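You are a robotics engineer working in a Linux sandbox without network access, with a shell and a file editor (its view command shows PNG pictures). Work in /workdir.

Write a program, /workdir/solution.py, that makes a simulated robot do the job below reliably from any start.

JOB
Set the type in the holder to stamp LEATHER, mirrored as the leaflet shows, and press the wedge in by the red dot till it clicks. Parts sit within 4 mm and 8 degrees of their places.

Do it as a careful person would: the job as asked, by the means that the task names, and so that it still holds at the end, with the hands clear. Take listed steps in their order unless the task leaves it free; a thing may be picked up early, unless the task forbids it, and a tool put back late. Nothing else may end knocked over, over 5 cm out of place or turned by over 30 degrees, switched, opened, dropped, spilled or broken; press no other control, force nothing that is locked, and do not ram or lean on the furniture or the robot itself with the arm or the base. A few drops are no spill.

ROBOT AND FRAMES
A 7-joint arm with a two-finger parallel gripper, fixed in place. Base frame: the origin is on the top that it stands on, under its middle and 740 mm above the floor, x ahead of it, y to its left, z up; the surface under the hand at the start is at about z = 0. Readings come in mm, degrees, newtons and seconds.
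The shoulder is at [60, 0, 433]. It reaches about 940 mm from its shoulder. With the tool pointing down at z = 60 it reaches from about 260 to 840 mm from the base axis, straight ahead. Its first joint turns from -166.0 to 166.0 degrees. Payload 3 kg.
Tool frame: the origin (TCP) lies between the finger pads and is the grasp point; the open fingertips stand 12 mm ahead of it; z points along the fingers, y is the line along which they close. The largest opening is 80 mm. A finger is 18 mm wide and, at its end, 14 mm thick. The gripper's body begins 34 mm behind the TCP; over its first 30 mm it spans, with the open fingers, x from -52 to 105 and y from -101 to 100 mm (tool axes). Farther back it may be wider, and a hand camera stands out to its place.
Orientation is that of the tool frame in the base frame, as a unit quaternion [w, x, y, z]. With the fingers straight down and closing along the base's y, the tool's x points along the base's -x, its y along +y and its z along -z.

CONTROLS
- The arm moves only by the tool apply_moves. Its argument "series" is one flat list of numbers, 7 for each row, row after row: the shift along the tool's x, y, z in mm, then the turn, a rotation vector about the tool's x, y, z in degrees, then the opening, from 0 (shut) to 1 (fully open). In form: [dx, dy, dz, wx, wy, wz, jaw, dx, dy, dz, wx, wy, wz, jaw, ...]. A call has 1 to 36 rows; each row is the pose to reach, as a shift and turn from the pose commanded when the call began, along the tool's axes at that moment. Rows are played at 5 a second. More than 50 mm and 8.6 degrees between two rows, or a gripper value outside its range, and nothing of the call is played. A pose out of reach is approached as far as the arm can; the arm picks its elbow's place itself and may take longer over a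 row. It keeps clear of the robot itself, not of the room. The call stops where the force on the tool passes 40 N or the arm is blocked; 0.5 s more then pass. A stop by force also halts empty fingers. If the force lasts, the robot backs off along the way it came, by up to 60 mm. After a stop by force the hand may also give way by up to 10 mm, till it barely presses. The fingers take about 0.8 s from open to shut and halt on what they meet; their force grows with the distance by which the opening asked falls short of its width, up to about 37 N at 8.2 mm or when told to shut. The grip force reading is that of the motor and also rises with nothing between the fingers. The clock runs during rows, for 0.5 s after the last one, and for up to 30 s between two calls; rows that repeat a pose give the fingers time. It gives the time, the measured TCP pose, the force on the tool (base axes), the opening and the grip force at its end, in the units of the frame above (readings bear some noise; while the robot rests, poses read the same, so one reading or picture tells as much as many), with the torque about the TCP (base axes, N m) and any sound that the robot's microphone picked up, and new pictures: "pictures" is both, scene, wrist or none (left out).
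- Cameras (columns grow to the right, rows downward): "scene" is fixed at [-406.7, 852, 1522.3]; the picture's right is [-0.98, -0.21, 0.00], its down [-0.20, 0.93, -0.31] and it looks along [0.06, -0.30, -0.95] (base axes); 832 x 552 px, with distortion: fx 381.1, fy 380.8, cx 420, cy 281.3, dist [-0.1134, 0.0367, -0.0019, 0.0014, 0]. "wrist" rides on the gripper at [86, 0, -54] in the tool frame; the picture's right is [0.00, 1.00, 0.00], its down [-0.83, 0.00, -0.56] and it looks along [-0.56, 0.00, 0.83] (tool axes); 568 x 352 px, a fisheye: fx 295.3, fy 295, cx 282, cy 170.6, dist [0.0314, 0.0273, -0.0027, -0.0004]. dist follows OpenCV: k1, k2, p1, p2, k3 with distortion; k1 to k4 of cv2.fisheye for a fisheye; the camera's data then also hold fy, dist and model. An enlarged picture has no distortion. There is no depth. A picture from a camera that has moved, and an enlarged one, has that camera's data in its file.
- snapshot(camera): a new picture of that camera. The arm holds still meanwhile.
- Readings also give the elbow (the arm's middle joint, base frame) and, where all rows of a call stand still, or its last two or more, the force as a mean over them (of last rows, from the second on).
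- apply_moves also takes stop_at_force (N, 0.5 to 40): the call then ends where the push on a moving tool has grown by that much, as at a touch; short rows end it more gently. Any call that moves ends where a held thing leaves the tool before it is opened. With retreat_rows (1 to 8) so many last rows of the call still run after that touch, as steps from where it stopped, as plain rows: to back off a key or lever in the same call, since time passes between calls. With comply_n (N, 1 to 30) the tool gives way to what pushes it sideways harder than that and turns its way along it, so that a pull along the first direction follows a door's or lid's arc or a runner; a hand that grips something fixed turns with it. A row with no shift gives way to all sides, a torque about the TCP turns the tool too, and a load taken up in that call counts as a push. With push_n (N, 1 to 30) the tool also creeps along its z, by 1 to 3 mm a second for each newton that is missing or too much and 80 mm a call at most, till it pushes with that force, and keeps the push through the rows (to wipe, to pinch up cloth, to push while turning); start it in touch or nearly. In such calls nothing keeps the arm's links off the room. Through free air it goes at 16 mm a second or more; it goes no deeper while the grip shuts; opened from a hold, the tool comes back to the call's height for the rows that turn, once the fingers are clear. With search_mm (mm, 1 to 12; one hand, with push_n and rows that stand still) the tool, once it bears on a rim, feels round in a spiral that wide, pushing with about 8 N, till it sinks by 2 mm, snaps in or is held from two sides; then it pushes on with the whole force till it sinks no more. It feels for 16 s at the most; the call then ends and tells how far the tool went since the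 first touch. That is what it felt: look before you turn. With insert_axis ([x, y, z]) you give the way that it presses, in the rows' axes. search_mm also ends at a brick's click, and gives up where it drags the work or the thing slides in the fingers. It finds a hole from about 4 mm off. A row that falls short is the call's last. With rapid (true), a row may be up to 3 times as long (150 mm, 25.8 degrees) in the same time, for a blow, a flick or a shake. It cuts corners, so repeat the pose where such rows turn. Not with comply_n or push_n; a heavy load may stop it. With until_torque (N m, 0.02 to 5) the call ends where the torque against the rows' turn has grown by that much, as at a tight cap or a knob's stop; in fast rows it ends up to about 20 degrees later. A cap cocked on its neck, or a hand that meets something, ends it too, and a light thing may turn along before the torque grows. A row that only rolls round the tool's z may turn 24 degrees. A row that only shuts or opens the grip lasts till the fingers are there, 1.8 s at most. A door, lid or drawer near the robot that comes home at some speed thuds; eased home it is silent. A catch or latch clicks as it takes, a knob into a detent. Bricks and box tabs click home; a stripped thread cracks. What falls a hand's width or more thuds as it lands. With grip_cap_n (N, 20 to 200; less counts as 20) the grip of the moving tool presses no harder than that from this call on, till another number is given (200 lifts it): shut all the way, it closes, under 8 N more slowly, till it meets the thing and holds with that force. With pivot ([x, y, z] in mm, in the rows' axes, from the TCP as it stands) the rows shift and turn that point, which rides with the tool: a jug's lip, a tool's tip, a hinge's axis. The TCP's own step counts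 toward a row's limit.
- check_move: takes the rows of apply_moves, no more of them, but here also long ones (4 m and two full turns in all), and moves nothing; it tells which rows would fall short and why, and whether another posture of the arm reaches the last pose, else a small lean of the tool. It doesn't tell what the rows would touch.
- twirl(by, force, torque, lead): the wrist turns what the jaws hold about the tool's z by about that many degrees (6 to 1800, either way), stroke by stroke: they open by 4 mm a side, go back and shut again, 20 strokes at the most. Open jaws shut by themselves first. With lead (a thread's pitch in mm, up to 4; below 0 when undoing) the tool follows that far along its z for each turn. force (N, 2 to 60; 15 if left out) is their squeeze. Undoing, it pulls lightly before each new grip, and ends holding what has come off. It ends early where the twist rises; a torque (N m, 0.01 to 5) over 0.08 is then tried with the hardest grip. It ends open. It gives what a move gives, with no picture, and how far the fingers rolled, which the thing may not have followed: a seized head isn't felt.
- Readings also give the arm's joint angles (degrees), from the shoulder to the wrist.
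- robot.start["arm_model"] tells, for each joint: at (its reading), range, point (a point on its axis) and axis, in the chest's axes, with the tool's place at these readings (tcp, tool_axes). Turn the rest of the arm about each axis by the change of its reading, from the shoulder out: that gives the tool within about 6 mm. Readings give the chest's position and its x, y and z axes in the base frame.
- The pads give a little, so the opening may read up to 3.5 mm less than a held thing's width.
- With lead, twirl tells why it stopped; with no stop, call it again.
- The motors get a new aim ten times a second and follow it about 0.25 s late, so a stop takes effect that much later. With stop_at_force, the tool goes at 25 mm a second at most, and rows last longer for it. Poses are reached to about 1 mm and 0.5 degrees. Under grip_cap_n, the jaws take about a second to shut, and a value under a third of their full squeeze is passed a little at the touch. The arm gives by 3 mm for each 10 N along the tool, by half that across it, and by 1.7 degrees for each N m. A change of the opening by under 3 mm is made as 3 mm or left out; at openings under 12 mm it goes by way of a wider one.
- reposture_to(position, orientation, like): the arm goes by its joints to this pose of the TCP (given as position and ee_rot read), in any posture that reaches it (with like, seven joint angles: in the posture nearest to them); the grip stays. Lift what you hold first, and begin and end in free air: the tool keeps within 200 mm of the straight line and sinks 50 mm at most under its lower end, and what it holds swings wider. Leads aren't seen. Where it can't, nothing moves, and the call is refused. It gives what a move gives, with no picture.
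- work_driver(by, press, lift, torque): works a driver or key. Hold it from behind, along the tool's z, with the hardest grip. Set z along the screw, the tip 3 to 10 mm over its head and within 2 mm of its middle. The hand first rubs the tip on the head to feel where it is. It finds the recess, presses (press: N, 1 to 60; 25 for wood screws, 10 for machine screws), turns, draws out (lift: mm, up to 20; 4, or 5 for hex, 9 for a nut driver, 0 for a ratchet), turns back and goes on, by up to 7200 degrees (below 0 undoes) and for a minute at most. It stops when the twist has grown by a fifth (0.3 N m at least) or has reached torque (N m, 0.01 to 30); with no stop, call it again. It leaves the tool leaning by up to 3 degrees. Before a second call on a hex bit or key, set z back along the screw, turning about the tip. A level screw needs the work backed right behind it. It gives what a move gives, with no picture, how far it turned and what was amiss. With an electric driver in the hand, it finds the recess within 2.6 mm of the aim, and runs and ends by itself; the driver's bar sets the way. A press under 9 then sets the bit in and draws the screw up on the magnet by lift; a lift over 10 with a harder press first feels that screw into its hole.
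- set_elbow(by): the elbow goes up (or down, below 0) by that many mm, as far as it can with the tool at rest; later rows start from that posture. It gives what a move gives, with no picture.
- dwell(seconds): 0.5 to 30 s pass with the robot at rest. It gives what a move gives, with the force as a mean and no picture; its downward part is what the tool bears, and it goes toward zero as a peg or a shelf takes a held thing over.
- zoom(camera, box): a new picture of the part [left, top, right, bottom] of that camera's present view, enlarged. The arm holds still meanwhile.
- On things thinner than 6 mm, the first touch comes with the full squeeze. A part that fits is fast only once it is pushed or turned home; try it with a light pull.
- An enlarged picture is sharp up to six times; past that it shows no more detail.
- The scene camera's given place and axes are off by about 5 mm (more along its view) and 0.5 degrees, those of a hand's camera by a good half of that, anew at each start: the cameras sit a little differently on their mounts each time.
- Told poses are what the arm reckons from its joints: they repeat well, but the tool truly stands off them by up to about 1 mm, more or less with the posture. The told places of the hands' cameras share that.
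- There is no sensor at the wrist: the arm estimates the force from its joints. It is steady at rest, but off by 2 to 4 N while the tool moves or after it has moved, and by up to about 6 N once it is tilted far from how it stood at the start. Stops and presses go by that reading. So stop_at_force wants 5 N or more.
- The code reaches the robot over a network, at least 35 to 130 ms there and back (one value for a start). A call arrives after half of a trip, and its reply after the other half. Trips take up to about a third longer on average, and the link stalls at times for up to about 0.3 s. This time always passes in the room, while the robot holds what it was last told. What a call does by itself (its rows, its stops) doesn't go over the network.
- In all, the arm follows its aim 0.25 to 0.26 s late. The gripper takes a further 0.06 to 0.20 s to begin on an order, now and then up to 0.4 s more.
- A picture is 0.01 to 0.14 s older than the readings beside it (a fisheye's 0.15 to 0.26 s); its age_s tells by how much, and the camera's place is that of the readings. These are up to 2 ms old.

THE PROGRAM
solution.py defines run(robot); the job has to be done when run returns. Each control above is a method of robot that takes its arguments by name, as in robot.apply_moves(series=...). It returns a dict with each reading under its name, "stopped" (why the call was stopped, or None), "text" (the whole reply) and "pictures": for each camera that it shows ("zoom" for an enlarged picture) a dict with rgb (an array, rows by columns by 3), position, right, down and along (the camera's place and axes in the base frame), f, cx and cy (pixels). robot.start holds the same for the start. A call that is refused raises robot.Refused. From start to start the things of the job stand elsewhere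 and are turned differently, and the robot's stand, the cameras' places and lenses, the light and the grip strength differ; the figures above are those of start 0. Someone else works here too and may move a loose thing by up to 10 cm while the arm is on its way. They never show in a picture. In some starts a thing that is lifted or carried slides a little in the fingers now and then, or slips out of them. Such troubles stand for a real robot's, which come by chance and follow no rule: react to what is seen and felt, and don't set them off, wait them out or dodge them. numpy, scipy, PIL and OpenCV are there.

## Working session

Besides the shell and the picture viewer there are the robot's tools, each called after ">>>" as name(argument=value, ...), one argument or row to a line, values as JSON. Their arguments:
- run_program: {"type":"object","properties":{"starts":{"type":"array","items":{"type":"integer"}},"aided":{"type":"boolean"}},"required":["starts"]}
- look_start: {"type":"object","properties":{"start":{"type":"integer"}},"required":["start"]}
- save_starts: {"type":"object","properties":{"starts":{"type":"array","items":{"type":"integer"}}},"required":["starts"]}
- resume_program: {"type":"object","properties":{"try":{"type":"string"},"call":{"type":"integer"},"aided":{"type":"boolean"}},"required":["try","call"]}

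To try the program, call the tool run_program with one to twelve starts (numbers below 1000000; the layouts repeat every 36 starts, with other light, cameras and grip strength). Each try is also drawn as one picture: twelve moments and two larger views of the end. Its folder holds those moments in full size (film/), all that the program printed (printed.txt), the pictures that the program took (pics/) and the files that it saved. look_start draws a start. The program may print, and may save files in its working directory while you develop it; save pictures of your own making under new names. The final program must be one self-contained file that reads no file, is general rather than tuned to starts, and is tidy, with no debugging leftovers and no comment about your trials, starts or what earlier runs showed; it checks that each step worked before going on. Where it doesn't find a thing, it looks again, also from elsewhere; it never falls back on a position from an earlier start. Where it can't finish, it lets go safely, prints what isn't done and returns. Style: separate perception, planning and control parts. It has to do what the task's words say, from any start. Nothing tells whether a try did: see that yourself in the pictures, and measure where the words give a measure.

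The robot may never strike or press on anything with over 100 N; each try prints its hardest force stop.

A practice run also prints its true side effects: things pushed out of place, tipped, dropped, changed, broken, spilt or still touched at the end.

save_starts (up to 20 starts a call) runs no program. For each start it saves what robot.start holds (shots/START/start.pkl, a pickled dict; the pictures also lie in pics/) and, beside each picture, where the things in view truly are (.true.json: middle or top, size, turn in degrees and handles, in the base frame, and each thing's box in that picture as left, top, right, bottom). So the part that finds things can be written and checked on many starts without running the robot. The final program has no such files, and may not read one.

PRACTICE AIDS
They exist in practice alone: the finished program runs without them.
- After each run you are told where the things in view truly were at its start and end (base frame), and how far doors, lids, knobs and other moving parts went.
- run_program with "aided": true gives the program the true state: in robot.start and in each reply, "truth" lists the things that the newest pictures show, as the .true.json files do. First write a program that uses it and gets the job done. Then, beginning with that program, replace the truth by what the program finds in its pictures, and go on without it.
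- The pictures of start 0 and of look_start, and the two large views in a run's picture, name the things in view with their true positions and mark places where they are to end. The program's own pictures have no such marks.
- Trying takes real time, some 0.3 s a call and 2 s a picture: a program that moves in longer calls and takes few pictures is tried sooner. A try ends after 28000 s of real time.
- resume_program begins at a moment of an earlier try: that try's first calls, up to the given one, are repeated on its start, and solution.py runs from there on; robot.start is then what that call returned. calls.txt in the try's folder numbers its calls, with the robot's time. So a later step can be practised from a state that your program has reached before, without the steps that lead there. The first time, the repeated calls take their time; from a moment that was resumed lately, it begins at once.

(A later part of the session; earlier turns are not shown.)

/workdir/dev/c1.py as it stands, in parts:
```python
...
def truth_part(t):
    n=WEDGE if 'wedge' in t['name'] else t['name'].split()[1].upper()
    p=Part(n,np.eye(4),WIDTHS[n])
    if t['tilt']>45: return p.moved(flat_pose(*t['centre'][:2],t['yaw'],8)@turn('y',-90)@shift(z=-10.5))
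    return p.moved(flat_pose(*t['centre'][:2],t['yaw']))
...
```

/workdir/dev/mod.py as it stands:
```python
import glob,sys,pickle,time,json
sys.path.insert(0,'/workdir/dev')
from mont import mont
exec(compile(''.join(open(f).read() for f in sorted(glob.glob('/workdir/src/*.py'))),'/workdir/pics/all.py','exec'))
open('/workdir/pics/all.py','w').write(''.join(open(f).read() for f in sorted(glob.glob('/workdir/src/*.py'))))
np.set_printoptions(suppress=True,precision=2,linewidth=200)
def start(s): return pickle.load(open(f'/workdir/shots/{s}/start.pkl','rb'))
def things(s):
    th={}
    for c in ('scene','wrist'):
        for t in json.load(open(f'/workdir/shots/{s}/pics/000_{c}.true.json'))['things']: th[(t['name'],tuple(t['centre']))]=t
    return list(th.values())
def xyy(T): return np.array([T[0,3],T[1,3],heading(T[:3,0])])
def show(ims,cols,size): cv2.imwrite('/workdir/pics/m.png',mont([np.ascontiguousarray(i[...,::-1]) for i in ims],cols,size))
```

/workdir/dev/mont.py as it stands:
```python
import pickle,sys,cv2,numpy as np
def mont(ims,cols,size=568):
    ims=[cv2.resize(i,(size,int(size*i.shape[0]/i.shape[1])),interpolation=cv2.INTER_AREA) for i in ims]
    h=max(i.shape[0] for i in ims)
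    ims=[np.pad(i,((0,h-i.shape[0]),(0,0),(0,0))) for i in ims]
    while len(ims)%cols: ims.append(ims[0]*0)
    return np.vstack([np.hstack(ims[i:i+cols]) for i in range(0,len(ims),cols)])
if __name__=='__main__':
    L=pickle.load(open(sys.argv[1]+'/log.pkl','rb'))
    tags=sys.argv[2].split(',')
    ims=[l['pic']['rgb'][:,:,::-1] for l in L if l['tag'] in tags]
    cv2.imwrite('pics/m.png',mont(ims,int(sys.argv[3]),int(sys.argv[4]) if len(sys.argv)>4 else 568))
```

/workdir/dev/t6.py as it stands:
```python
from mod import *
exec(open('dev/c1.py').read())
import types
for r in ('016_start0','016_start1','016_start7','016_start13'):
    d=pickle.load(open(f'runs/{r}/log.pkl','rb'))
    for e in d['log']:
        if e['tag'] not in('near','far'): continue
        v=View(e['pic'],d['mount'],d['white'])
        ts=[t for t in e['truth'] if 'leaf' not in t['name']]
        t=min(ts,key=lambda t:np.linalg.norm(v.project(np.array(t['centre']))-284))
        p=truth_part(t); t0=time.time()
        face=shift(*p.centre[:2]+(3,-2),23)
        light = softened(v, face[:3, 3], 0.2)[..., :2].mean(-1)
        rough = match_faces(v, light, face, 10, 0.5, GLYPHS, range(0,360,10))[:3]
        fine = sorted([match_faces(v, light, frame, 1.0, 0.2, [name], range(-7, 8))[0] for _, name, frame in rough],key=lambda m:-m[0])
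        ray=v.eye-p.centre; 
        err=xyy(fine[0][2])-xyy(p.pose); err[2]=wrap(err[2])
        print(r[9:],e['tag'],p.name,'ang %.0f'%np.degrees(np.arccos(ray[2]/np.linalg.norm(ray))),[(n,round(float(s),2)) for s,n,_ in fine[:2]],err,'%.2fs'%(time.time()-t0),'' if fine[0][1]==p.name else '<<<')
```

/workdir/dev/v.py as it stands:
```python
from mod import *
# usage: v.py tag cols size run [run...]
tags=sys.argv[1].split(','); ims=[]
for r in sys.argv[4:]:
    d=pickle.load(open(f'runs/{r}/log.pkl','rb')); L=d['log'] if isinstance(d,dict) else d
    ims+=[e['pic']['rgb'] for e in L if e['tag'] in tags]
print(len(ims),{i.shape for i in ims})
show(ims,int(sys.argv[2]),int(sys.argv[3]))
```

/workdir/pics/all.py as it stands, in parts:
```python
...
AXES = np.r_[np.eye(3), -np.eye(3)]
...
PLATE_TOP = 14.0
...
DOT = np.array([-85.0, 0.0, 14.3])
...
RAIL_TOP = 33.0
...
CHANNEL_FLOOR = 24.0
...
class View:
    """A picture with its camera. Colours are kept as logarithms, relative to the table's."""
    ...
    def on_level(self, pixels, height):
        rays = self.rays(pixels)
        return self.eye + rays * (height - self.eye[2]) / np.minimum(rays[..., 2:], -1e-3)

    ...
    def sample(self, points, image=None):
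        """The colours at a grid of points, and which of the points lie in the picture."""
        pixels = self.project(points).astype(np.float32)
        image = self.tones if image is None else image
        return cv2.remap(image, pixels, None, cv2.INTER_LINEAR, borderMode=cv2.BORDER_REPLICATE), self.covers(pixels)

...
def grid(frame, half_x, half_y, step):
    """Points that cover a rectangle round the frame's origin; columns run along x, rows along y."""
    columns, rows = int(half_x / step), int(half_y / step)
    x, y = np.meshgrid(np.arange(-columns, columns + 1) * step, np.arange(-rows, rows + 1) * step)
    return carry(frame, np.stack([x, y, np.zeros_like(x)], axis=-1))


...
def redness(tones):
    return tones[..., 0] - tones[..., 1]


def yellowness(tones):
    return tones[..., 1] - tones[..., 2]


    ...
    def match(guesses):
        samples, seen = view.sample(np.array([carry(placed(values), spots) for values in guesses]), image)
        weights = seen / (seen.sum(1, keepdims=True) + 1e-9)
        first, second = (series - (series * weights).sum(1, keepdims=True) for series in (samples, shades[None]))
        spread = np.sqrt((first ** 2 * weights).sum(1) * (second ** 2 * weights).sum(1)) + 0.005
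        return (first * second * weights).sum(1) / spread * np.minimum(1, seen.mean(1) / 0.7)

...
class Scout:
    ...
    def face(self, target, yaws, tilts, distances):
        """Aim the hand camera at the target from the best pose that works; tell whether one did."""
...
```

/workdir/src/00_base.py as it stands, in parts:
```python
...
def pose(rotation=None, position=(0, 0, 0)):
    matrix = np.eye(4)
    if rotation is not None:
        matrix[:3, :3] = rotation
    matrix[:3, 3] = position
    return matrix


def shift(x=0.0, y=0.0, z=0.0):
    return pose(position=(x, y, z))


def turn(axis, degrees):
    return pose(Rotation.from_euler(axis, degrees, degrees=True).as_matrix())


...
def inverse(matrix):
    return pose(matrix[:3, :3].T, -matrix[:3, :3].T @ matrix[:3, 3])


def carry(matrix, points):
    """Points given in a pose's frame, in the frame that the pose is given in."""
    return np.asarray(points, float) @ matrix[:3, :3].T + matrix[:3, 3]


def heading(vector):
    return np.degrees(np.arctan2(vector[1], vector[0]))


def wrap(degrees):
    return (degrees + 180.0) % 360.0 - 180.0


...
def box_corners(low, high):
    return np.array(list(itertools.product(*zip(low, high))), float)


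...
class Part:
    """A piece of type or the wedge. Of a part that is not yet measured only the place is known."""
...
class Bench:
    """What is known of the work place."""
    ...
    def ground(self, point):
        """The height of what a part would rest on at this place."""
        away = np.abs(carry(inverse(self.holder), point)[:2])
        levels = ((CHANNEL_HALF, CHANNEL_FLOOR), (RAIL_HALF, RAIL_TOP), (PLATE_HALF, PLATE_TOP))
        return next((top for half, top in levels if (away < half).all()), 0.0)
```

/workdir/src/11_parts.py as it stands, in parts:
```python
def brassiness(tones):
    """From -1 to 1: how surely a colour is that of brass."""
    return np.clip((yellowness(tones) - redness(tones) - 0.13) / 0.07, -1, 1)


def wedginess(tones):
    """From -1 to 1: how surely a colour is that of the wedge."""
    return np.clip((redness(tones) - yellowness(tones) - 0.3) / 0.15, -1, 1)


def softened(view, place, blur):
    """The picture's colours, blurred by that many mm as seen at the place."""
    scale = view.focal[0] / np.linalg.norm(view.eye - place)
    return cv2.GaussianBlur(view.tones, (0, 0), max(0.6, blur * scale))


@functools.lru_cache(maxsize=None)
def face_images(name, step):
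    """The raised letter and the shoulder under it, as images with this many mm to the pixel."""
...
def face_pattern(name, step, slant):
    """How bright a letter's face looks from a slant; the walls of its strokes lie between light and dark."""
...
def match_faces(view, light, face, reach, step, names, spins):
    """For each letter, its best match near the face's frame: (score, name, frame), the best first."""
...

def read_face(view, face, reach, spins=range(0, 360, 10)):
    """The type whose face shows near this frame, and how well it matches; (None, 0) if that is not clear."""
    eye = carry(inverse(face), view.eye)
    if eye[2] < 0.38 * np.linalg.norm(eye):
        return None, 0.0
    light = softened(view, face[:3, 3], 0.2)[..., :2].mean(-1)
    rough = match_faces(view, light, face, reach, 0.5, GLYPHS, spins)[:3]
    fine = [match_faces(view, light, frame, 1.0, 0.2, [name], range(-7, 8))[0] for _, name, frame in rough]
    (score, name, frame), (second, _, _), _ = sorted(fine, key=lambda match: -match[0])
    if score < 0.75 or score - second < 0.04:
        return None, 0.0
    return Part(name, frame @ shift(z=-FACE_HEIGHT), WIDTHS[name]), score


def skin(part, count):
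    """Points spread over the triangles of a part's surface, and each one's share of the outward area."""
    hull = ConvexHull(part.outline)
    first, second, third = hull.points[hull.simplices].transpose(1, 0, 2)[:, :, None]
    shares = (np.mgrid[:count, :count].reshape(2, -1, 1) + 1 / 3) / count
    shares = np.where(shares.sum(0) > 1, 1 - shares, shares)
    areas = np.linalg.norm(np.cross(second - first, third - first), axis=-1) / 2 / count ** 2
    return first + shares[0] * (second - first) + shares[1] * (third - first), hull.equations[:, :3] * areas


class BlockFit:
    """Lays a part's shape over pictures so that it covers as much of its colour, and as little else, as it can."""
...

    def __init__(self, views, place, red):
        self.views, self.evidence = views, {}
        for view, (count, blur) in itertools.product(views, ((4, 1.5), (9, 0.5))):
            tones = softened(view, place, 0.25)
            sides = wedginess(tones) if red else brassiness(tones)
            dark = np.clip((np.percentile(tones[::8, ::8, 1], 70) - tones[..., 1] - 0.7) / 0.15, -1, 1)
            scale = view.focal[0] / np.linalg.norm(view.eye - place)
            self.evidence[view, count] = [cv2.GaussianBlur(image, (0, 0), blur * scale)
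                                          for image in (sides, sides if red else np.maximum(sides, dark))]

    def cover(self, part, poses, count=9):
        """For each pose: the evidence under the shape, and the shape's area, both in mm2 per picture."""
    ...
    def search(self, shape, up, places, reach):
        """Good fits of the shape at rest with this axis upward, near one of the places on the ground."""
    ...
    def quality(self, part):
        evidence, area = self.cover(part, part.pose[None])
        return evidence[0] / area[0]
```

```bash
cd /workdir && for w in 0.55 0.75; do sed -i -E "s/np.maximum\(letter, 0\.[0-9]+ \*/np.maximum(letter, $w */" src/11_parts.py; echo == $w; python3 dev/t6.py | awk '$5>=34 || $3=="wedge"' ; done; python3 - <<'E'
import pickle
L=pickle.load(open('/workdir/runs/011_start1/log.pkl','rb'))
print([(l['tag']) for l in L]); print(L[0].keys())
E
```

```text
== 0.55
0 far wedge ang 8 [('L', 0.57), ('P', 0.5)] [ 0.7  -6.44 -2.  ] 0.11s <<<
1 far A ang 34 [('A', 0.91), ('L', 0.57)] [2.06 0.21 0.  ] 0.11s 
1 far H ang 48 [('H', 0.86), ('F', 0.71)] [  0.89  -1.56 179.  ] 0.10s 
1 far wedge ang 38 [('L', 0.79), ('P', 0.63)] [ 1.05  8.46 97.  ] 0.11s <<<
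1 near E ang 54 [('E', 0.79), ('F', 0.68)] [-0.94  1.36  0.  ] 0.10s 
1 near H ang 34 [('H', 0.89), ('L', 0.68)] [  -0.56    0.93 -180.  ] 0.11s 
1 near R ang 34 [('R', 0.88), ('F', 0.76)] [0.83 0.6  0.  ] 0.11s 
1 near P ang 54 [('P', 0.79), ('L', 0.79)] [ 0.51 -0.3  -0.  ] 0.11s 
1 near F ang 35 [('F', 0.89), ('P', 0.71)] [0.6  0.55 0.  ] 0.11s 
7 far E ang 51 [('E', 0.84), ('F', 0.65)] [-0.46 -1.87  0.  ] 0.10s 
7 far A ang 42 [('A', 0.93), ('L', 0.6)] [ 1.55 -0.83  0.  ] 0.10s 
7 far H ang 35 [('H', 0.94), ('L', 0.66)] [0.02 0.52 0.  ] 0.11s 
7 far wedge ang 19 [('L', 0.65), ('F', 0.53)] [ 6.3   1.98 86.  ] 0.10s <<<
7 near A ang 34 [('A', 0.87), ('L', 0.62)] [-1.54 -1.75  0.  ] 0.10s 
7 near E ang 69 [('L', 0.69), ('P', 0.66)] [  5.71  -1.55 -89.  ] 0.11s <<<
7 near R ang 54 [('R', 0.81), ('P', 0.65)] [-3.14 -0.76 -0.  ] 0.11s 
7 near P ang 34 [('P', 0.87), ('F', 0.73)] [ 0.31 -2.09 -0.  ] 0.11s 
13 far A ang 34 [('A', 0.91), ('L', 0.59)] [ 0.51 -1.3   0.  ] 0.10s 
13 far H ang 46 [('H', 0.87), ('L', 0.69)] [-0.09 -1.95  0.  ] 0.11s 
13 far wedge ang 33 [('L', 0.78), ('F', 0.57)] [ 12.82  -5.3  -91.  ] 0.11s <<<
13 near T ang 34 [('T', 0.93), ('F', 0.74)] [ 0.  -0.5  0. ] 0.11s 
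== 0.75
0 far wedge ang 8 [('L', 0.58), ('P', 0.49)] [ 0.88 -6.34 -2.  ] 0.10s <<<
1 far A ang 34 [('A', 0.9), ('L', 0.61)] [2.06 0.21 0.  ] 0.11s 
1 far H ang 48 [('H', 0.86), ('L', 0.77)] [  1.11  -1.63 179.  ] 0.11s 
1 far wedge ang 38 [('L', 0.83), ('P', 0.67)] [ 1.32  8.02 91.  ] 0.11s <<<
1 near E ang 54 [('E', 0.75), ('F', 0.69)] [-0.97  1.55 -1.  ] 0.11s 
1 near H ang 34 [('H', 0.87), ('F', 0.7)] [ -0.76   0.89 179.  ] 0.11s 
1 near R ang 34 [('R', 0.88), ('F', 0.79)] [0.93 0.7  0.  ] 0.11s 
1 near P ang 54 [('L', 0.84), ('P', 0.8)] [19.84  3.7  27.  ] 0.11s <<<
1 near F ang 35 [('F', 0.89), ('P', 0.73)] [ 0.94  0.45 -1.  ] 0.11s 
7 far E ang 51 [('E', 0.85), ('F', 0.7)] [-0.23 -1.9   0.  ] 0.11s 
7 far A ang 42 [('A', 0.92), ('L', 0.66)] [ 1.47 -0.75 -1.  ] 0.11s 
7 far H ang 35 [('H', 0.93), ('L', 0.69)] [   0.04    0.32 -180.  ] 0.11s 
7 far wedge ang 19 [('L', 0.67), ('F', 0.55)] [ 6.26  1.83 83.  ] 0.11s <<<
7 near A ang 34 [('A', 0.84), ('L', 0.67)] [-1.62 -1.57 -0.  ] 0.11s 
7 near E ang 69 [('L', 0.79), ('P', 0.77)] [  5.89  -1.16 -89.  ] 0.11s <<<
7 near R ang 54 [('R', 0.75), ('F', 0.66)] [-3.29 -0.63 -0.  ] 0.11s 
7 near P ang 34 [('P', 0.88), ('F', 0.74)] [ 0.34 -2.38 -0.  ] 0.11s 
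13 far A ang 34 [('A', 0.89), ('L', 0.63)] [ 0.5 -1.5  0. ] 0.11s 
13 far H ang 46 [('H', 0.87), ('L', 0.73)] [-0.02 -2.22  0.  ] 0.11s 
13 far wedge ang 33 [('L', 0.83), ('F', 0.59)] [ 12.94  -5.14 -91.  ] 0.11s <<<
13 near T ang 34 [('T', 0.93), ('L', 0.73)] [ 0.  -0.5  0. ] 0.11s 
['hover', 'set', 'hover', 'set', 'hover', 'set', 'hover', 'set', 'hover', 'set', 'hover', 'set', 'hover', 'set', 'wgrip', 'wgrip', 'wgrip', 'wup', 'hover', 'set', 'set']
dict_keys(['tag', 'pic', 'pos', 'rot', 'j', 'w'])
```

```bash
cd /workdir && python3 - <<'E'
import re
p='src/11_parts.py'; s=open(p).read()
s=re.sub(r"np.maximum\(letter, 0\.\d+ \*","np.maximum(letter, 0.4 *",s)
a=s.index('def read_face'); b=s.index('def skin')
s=s[:a]+'''def looks_cast(view, tones, name, face):
    """Whether bright brass strokes stand on a dark, grey shoulder where this letter would be."""
    step, eye = 0.25, carry(inverse(face), view.eye)
    pattern = face_pattern(name, step, eye[:2] / eye[2])
    samples, _ = view.sample(grid(face, WIDTHS[name] / 2, DEPTH / 2, step), tones)
    strokes, shoulder = samples[pattern > 0.9], samples[pattern < 0.1]
    return (brassiness(strokes).mean() > 0.2 and np.maximum(brassiness(shoulder), wedginess(shoulder)).mean() < 0
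            and strokes[:, 1].mean() - shoulder[:, 1].mean() > 0.4)


def read_face(view, face, reach, names=GLYPHS, spins=range(0, 360, 10)):
    """The type whose face shows near this frame, and how well it matches; (None, 0) if that is not clear."""
    eye = carry(inverse(face), view.eye)
    if eye[2] < 0.4 * np.linalg.norm(eye):
        return None, 0.0
    tones = softened(view, face[:3, 3], 0.2)
    light = tones[..., :2].mean(-1)
    matches = [match_faces(view, light, frame, 1.0, 0.2, [name], range(-7, 8))[0]
               for _, name, frame in match_faces(view, light, face, reach, 0.5, names, spins)[:3]]
    matches = sorted((match for match in matches if looks_cast(view, tones, *match[1:])), key=lambda match: -match[0])
    (score, name, frame), (second, _, _) = (matches + [(0.0, None, None)] * 2)[:2]
    if score < 0.68 or score - second < 0.05:
        return None, 0.0
    return Part(name, frame @ shift(z=-FACE_HEIGHT), WIDTHS[name]), score


'''+s[b:]
open(p,'w').write(s)
E
python3 dev/v.py hover,set,wgrip,wup 7 220 011_start1
```

```text
21 {(568, 568, 3)}
```

View /workdir/pics/m.png

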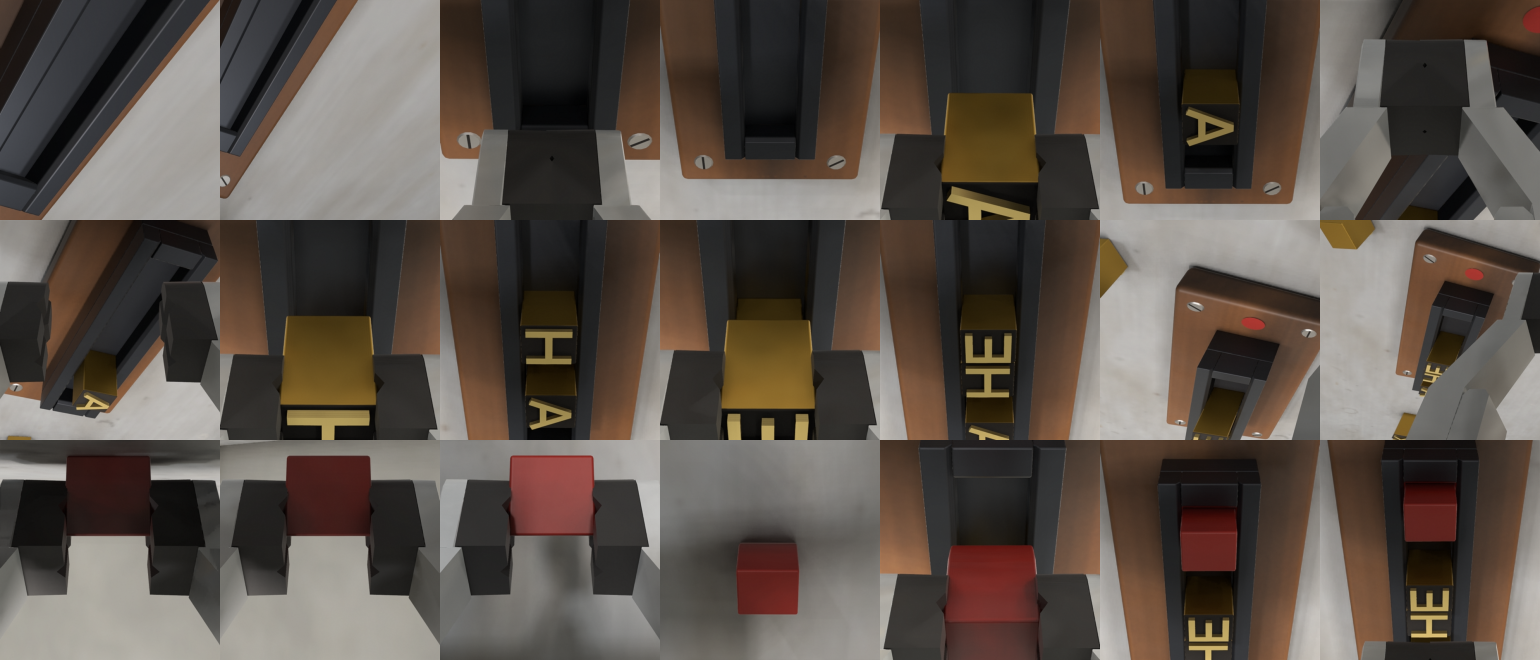

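```bash
cd /workdir && cat dev/t2.py | head -40; cat dev/t1.py | head -30; cat shots/0/pics/000_wrist.true.json | head -30
```

```text
from mod import *
import stats
R=pickle.load(open('dev/holders.pkl','rb'))
def bench_of(s):
    T=things(s); P=[t for t in T if 'leaflet' not in t['name']]
    g=lambda n:np.array([t['centre'][:2] for t in T if n in t['name']]).mean(0)
    mid=(g(' l ')+g(' r ')+g(' a ')+g(' h '))/4
    c=min([q for q in R[s][0]+R[s][1]],key=lambda q:np.hypot(q[1]-mid[0],q[2]-mid[1])-q[0]*300)
    yaw=round(c[3]/45)*45
    H=flat_pose(c[1],c[2],yaw)
    if carry(inverse(H),(*g(' a '),0))[0]<0: H=H@turn('z',180)
    if s==0: H=flat_pose(245.8,23.5,-90)
    if s==1: H=flat_pose(438.1,-91.4,-45)
    b=Bench(H)
    lf=[t for t in T if 'leaf' in t['name']]
    b.leaflet=flat_pose(*lf[0]['centre'][:2],lf[0]['yaw'])@shift(0,-96.5) if lf else H@shift(0,290-96.5)
    for t in P:
        n=WEDGE if 'wedge' in t['name'] else t['name'].split()[1].upper()
        if n==WEDGE: p=flat_pose(*t['centre'][:2],t['yaw'],8)@turn('y',-90)@shift(z=-10.5)
        else: p=flat_pose(*t['centre'][:2],t['yaw'])
        b.loose.append(Part(n,p,WIDTHS[n]))
    b.table_points=[p.centre for p in b.loose]+list(carry(H,box_corners((-99,-40,0),(99,40,0))))+list(carry(b.leaflet,[(-210,0,0),(210,0,0)]))
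    return b
def simulate(s,b=None):
    b=b or bench_of(s); st=start(s); pl=Planner(Chain(st),b)
    v=pl.viewpoint(b.holder[:3,3],np.array(st['joint angles']),[xyy(b.holder)[2]+k for k in (90,0,180)],(0,15),(250,))
    q=v.joints; out=[]; t0=time.time(); tmax=0
    for i,n in enumerate(LINE):
        c=[p for p in b.loose if p.name==n]
        if not c: out.append(n+'?'); b.line.append(Part(n,b.holder@shift(place_in_line(i),0,24),WIDTHS[n])); continue
        p=c[0]; txt=n[0]+':'
        for k in range(5):
            t=time.time(); tr=pl.transfer(p,i); tmax=max(tmax,time.time()-t)
            if tr is None: txt+='FAIL'; b.loose.remove(p); break
            r1=pl.route(q,tr.pick,tr.opening)
            b.loose.remove(p); load=p.moved(inverse(tr.grasp.hold))
            r2=pl.route(tr.pick.joints,tr.put,tr.grasp.width,load); q=tr.put.joints
            tl=np.degrees(np.arctan2(tr.pick.pose[2,0],-tr.pick.pose[2,2]))
            txt+=f"{'I' if tr.into_line else 's'}({tl:.0f}|{tr.pick.cost:.1f},{tr.put.cost:.1f}"+''.join('' if r==[] else ' NOROUTE' if r is None else f' v{len(r)}' for r in (r1,r2))+')'
            if len(sys.argv)==2: print(n,tr.pick.joints.round(),tr.put.joints.round(),tr.put.pose[:3,2],tr.put.pose[:3,3])
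from mod import *
L=pickle.load(open('runs/007_start1/log.pkl','rb'))+pickle.load(open('runs/011_start1/log.pkl','rb'))
H=flat_pose(438.1,-91.4,-44.9)
S=[]
t=time.time()
for l in L:
    v=View(l['pic']); sc=find_screws(v,H,6)
    if sc: S.append((v,sc)); print(l['tag'],len(sc),end='; ')
print(time.time()-t)
m,h=calibrate(S,H); print(to_vector(m),xyy(h))
for v,sc in S:
    px=v.project([s for _,s in sc]); v.camera=v.told@m
    print((carry(inverse(h),v.on_level(px,14.3))-[s for s,_ in sc])[:,:2].ravel())
for s in range(36):
    st=start(s); v=View(st['pictures']['wrist']); t=time.time()
    c=holder_candidates(v); r=[confirm_holder(v,k) for k in c]; r=[k for k in r if k is not None]
    lf=[t for t in things(s) if 'leaf' in t['name']]
    out=''
    if r:
        B,sc=find_leaflet(v,r[0],0); out=(xyy(B@shift(0,96.5)).round(),round(sc,2),[(t['centre'][:2],t['yaw']) for t in lf],round(find_leaflet(v,r[0],180)[1],2))
    print(s,len(c),[xyy(k).round(1) for k in r],out,round(time.time()-t,1))
{"time_s": 0.0, "things": [{"name": "letter l type", "centre": [279.0, 298.0, 12.0], "size": [12.0, 18.0, 23.0], "yaw": 44.0, "tilt": 0, "foot_top_z": [0.0, 23.0], "box": [573, -39, 601, -9]}, {"name": "letter e type", "centre": [190.0, 269.0, 12.0], "size": [14.0, 18.0, 23.0], "yaw": -145.0, "tilt": 0, "foot_top_z": [0.0, 23.0], "box": [567, -98, 595, -68]}, {"name": "letter a type", "centre": [296.0, -210.0, 12.0], "size": [16.0, 18.0, 23.0], "yaw": -144.0, "tilt": 0, "foot_top_z": [0.0, 23.0], "box": [251, -90, 273, -67]}, {"name": "letter t type", "centre": [236.0, 170.0, 12.0], "size": [14.0, 18.0, 23.0], "yaw": -124.0, "tilt": 0, "foot_top_z": [0.0, 23.0], "box": [517, -94, 554, -57]}, {"name": "letter h type", "centre": [225.0, -362.0, 12.0], "size": [16.0, 18.0, 23.0], "yaw": -167.0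, "tilt": 0, "foot_top_z": [0.0, 23.0], "box": [121, -132, 157, -104]}, {"name": "letter e type", "centre": [364.0, -142.0, 12.0], "size": [14.0, 18.0, 23.0], "yaw": 171.0, "tilt": 0, "foot_top_z": [0.0, 23.0], "box": [309, -31, 328, -17]}, {"name": "letter r type", "centre": [130.0, 343.0, 12.0], "size": [15.0, 18.0, 23.0], "yaw": 13.0, "tilt": 0, "foot_top_z": [0.0, 23.0]}, {"name": "locking wedge", "centre": [246.0, -265.0, 8.0], "size": [16.0, 18.0, 21.0], "yaw": 30.0, "tilt": 90, "foot_top_z": [0.0, 16.0], "box": [201, -127, 230, -101]}, {"name": "letter p type", "centre": [295.0, -155.0, 12.0], "size": [14.0, 18.0, 23.0], "yaw": -85.0, "tilt": 0, "foot_top_z": [0.0, 23.0], "box": [301, -88, 316, -69]}, {"name": "stamp leaflet", "centre": [481.0, 102.0, 133.0], "size": [420.0, 193.0, 265.0], "yaw": -95.0, "tilt": 0, "foot_top_z": [0.0, 265.0], "box": [323, -21, 642, 250]}, {"name": "letter k type", "centre": [225.0, -225.0, 12.0], "size": [16.0, 18.0, 23.0], "yaw": -96.0, "tilt": 0, "foot_top_z": [0.0, 23.0], "box": [239, -144, 258, -122]}]}
```

```bash
cd /workdir && python3 - <<'E'
p='src/11_parts.py'; s=open(p).read()
s=s.replace('''@functools.lru_cache(maxsize=None)
def face_images''','''def silhouettes(view, shapes):
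    """The pixels that convex shapes, each given by its corners, cover."""
    mask = np.zeros(view.size[::-1], np.uint8)
    for pixels in map(view.project, shapes):
        if (pixels > -1000).all():
            cv2.fillConvexPoly(mask, cv2.convexHull(np.int32(pixels.round())), 1)
    return mask > 0


def known_colours(view, bench, parts, play):
    """The pixels whose colour the red dot or one of these parts accounts for."""
    shapes = [carry(part.pose, box_corners(*part.bounds + np.array([[-play], [play]]))) for part in parts]
    return silhouettes(view, [*shapes, carry(bench.holder, DOT + box_corners((-8, -8, 0), (8, 8, 0)))])


def part_colours(view):
    """The pixels of a whole picture that have the colour of brass or of the wedge."""
    tones = cv2.GaussianBlur(view.tones, (0, 0), 0.8)
    return np.maximum(brassiness(tones), wedginess(tones)) > 0


def shows(view, part):
    """Whether there is something of a part's colour where the part should be."""
    covered = silhouettes(view, [part.corners])
    return (part_colours(view) & covered).sum() > 0.08 * covered.sum()


def unexplained(view, bench):
    """Places on the table or the holder where the picture shows a part that is not known, the largest first."""
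    mask = part_colours(view) & ~known_colours(view, bench, bench.loose + bench.line, 3.5)
    _, _, sizes, middles = cv2.connectedComponentsWithStats(cv2.morphologyEx(np.uint8(mask), cv2.MORPH_CLOSE, np.ones((5, 5))))
    ring = np.array([carry(turn("z", angle), (30, 0, -10)) for angle in range(0, 360, 15)])
    blobs = []
    for size, middle in zip(sizes[1:, cv2.CC_STAT_AREA], middles[1:]):
        places = [view.on_level(middle, level + 10) for level in (RAIL_TOP, CHANNEL_FLOOR, PLATE_TOP, 0)]
        place = next(place for place in places if bench.ground(place) >= place[2] - 10.5)
        distance = np.linalg.norm(place - view.eye)
        area = size * (distance / view.focal[0]) ** 2
        tones, seen = view.sample((place + ring)[None])
        grey = (np.abs(redness(tones)) < 0.12) & (np.abs(yellowness(tones)) < 0.15) & seen
        if 25 < area < 2500 and distance < 620 and (grey.mean() > 0.4 or bench.ground(place)):
            blobs.append((area, place))
    return [place for _, place in sorted(blobs, key=lambda blob: -blob[0])]


@functools.lru_cache(maxsize=None)
def face_images''')
s=s.replace('''    def __init__(self, views, place, red):
        self.views, self.evidence = views, {}
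        for view, (count, blur) in itertools.product(views, ((4, 1.5), (9, 0.5))):
            tones = softened(view, place, 0.25)
            sides = wedginess(tones) if red else brassiness(tones)
            dark = np.clip((np.percentile(tones[::8, ::8, 1], 70) - tones[..., 1] - 0.7) / 0.15, -1, 1)
            scale = view.focal[0] / np.linalg.norm(view.eye - place)
            self.evidence[view, count] = [cv2.GaussianBlur(image, (0, 0), blur * scale)
                                          for image in (sides, sides if red else np.maximum(sides, dark))]
''','''    def __init__(self, views, place, red, bench, others):
        self.views, self.evidence = views, {}
        for view in views:
            tones, free = softened(view, place, 0.25), ~known_colours(view, bench, others, 0.5)
            sides = wedginess(tones) if red else brassiness(tones)
            dark = np.clip((np.percentile(tones[::8, ::8, 1], 70) - tones[..., 1] - 0.7) / 0.15, -1, 1)
            scale = view.focal[0] / np.linalg.norm(view.eye - place)
            for count, blur in ((4, 1.5), (9, 0.5)):
                self.evidence[view, count] = [cv2.GaussianBlur(np.where(free, image, np.minimum(image, 0)), (0, 0), blur * scale)
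                                              for image in (sides, sides if red else np.maximum(sides, dark))]
''')
open(p,'w').write(s)
E
cat > dev/t7.py <<'E'
from mod import *
exec(open('dev/c1.py').read())
for r in ('016_start1','016_start7','016_start13'):
    d=pickle.load(open(f'runs/{r}/log.pkl','rb')); b=Bench(d['holder'],d['leaflet'])
    E=[e for e in d['log'] if e['tag']=='wedge']
    p=truth_part([t for e in E for t in e['truth'] if 'wedge' in t['name']][0])
    V=[View(e['pic'],d['mount'],d['white']) for e in E]
    for ids in ([0],[1],[2],[3],[0,1],[1,2],[2,3],[0,2],[0,1,2],[0,1,2,3]):
        t0=time.time(); place=p.centre+(2,-2,0)
        f=BlockFit([V[i] for i in ids],place,True,b,[])
        fits=sorted([x for up in AXES[[0,1,2,5]] for x in f.search(p,up,[place*(1,1,0)],6)],key=lambda x:-x[0])
        q=fits[0][1]
        same=lambda a,b:(abs(np.diag(a.pose[:3,:3].T@b.pose[:3,:3]))[0]>0.8) and a.pose[:3,2]@b.pose[:3,2]>0.8
        sec=next(s for s,x in fits if not same(x,q))
        print(r[9:],ids,'ok ' if same(q,p) else 'BAD','score %.0f margin %.1f quality %.2f'%(fits[0][0],fits[0][0]-sec,f.quality(q)),q.centre-p.centre,'%.1f'%wrap(heading(q.pose[:3,2])-heading(p.pose[:3,2])),'%.1fs'%(time.time()-t0))
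E
python3 dev/t7.py
```

```text
1 [0] ok  score 494 margin 2.1 quality 0.91 [0.5  1.25 0.  ] 0.4 0.3s
1 [1] BAD score 409 margin 9.9 quality 0.88 [-0.1  4.6  0. ] 178.0 0.3s
1 [2] ok  score 485 margin 26.0 quality 0.91 [ 0.15 -0.25  0.  ] -1.0 0.3s
1 [3] ok  score 396 margin 21.5 quality 0.90 [0.85 0.65 0.  ] -0.6 0.3s
1 [0, 1] ok  score 446 margin 14.1 quality 0.88 [0.5  1.25 0.  ] -1.0 0.6s
1 [1, 2] ok  score 431 margin 32.8 quality 0.86 [0.25 0.15 0.  ] -2.0 0.6s
1 [2, 3] ok  score 430 margin 34.6 quality 0.88 [0.5 0.1 0. ] -1.0 0.6s
1 [0, 2] ok  score 475 margin 16.3 quality 0.88 [0.15 0.4  0.  ] -0.6 0.5s
1 [0, 1, 2] ok  score 447 margin 24.0 quality 0.86 [0.25 0.75 0.  ] -1.0 0.8s
1 [0, 1, 2, 3] ok  score 432 margin 24.6 quality 0.87 [0.5  0.75 0.  ] -1.0 1.0s
7 [0] ok  score 494 margin 6.1 quality 0.94 [-0.75  0.65  0.  ] -0.0 0.3s
7 [1] ok  score 452 margin 14.2 quality 0.91 [-1.25 -0.25  0.  ] 0.6 0.3s
7 [2] ok  score 482 margin 29.6 quality 0.93 [-0.4  -2.25  0.  ] 1.0 0.3s
7 [3] ok  score 457 margin 5.6 quality 0.88 [-0.1  -2.35  0.  ] -0.6 0.3s
7 [0, 1] ok  score 466 margin 21.6 quality 0.91 [-1.   0.1  0. ] 0.6 0.6s
7 [1, 2] ok  score 445 margin 15.6 quality 0.87 [-0.4 -1.1  0. ] 1.4 0.6s
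7 [2, 3] ok  score 467 margin 27.0 quality 0.90 [-0.4  -2.25  0.  ] -0.6 0.6s
7 [0, 2] ok  score 451 margin 13.4 quality 0.87 [-0.65 -0.75  0.  ] 2.4 0.6s
7 [0, 1, 2] ok  score 449 margin 23.7 quality 0.87 [-0.75 -0.5   0.  ] 1.4 0.8s
7 [0, 1, 2, 3] ok  score 438 margin 19.4 quality 0.85 [-0.65 -1.1   0.  ] 1.0 1.0s
13 [0] ok  score 489 margin 15.4 quality 0.90 [-0.75 -0.75  0.  ] 1.0 0.3s
13 [1] ok  score 394 margin 24.3 quality 0.85 [-1.9 -1.4  0. ] 3.0 0.3s
13 [2] ok  score 432 margin 11.6 quality 0.92 [-0.65 -1.65  0.  ] 0.6 0.3s
13 [3] BAD score 422 margin 11.3 quality 0.91 [ 0.25 -2.6   0.  ] 179.4 0.3s
13 [0, 1] ok  score 431 margin 30.6 quality 0.86 [-1.25 -1.35  0.  ] 2.4 0.5s
13 [1, 2] ok  score 405 margin 20.7 quality 0.86 [-1.   -1.65  0.  ] 2.6 0.6s
13 [2, 3] ok  score 420 margin 7.2 quality 0.91 [-0.65 -1.75  0.  ] 0.4 0.6s
13 [0, 2] ok  score 454 margin 20.5 quality 0.90 [-0.75 -1.4   0.  ] 1.6 0.6s
13 [0, 1, 2] ok  score 428 margin 23.9 quality 0.87 [-1.  -1.4  0. ] 1.6 0.8s
13 [0, 1, 2, 3] ok  score 420 margin 15.4 quality 0.87 [-0.75 -1.65  0.  ] 1.6 1.2s
```

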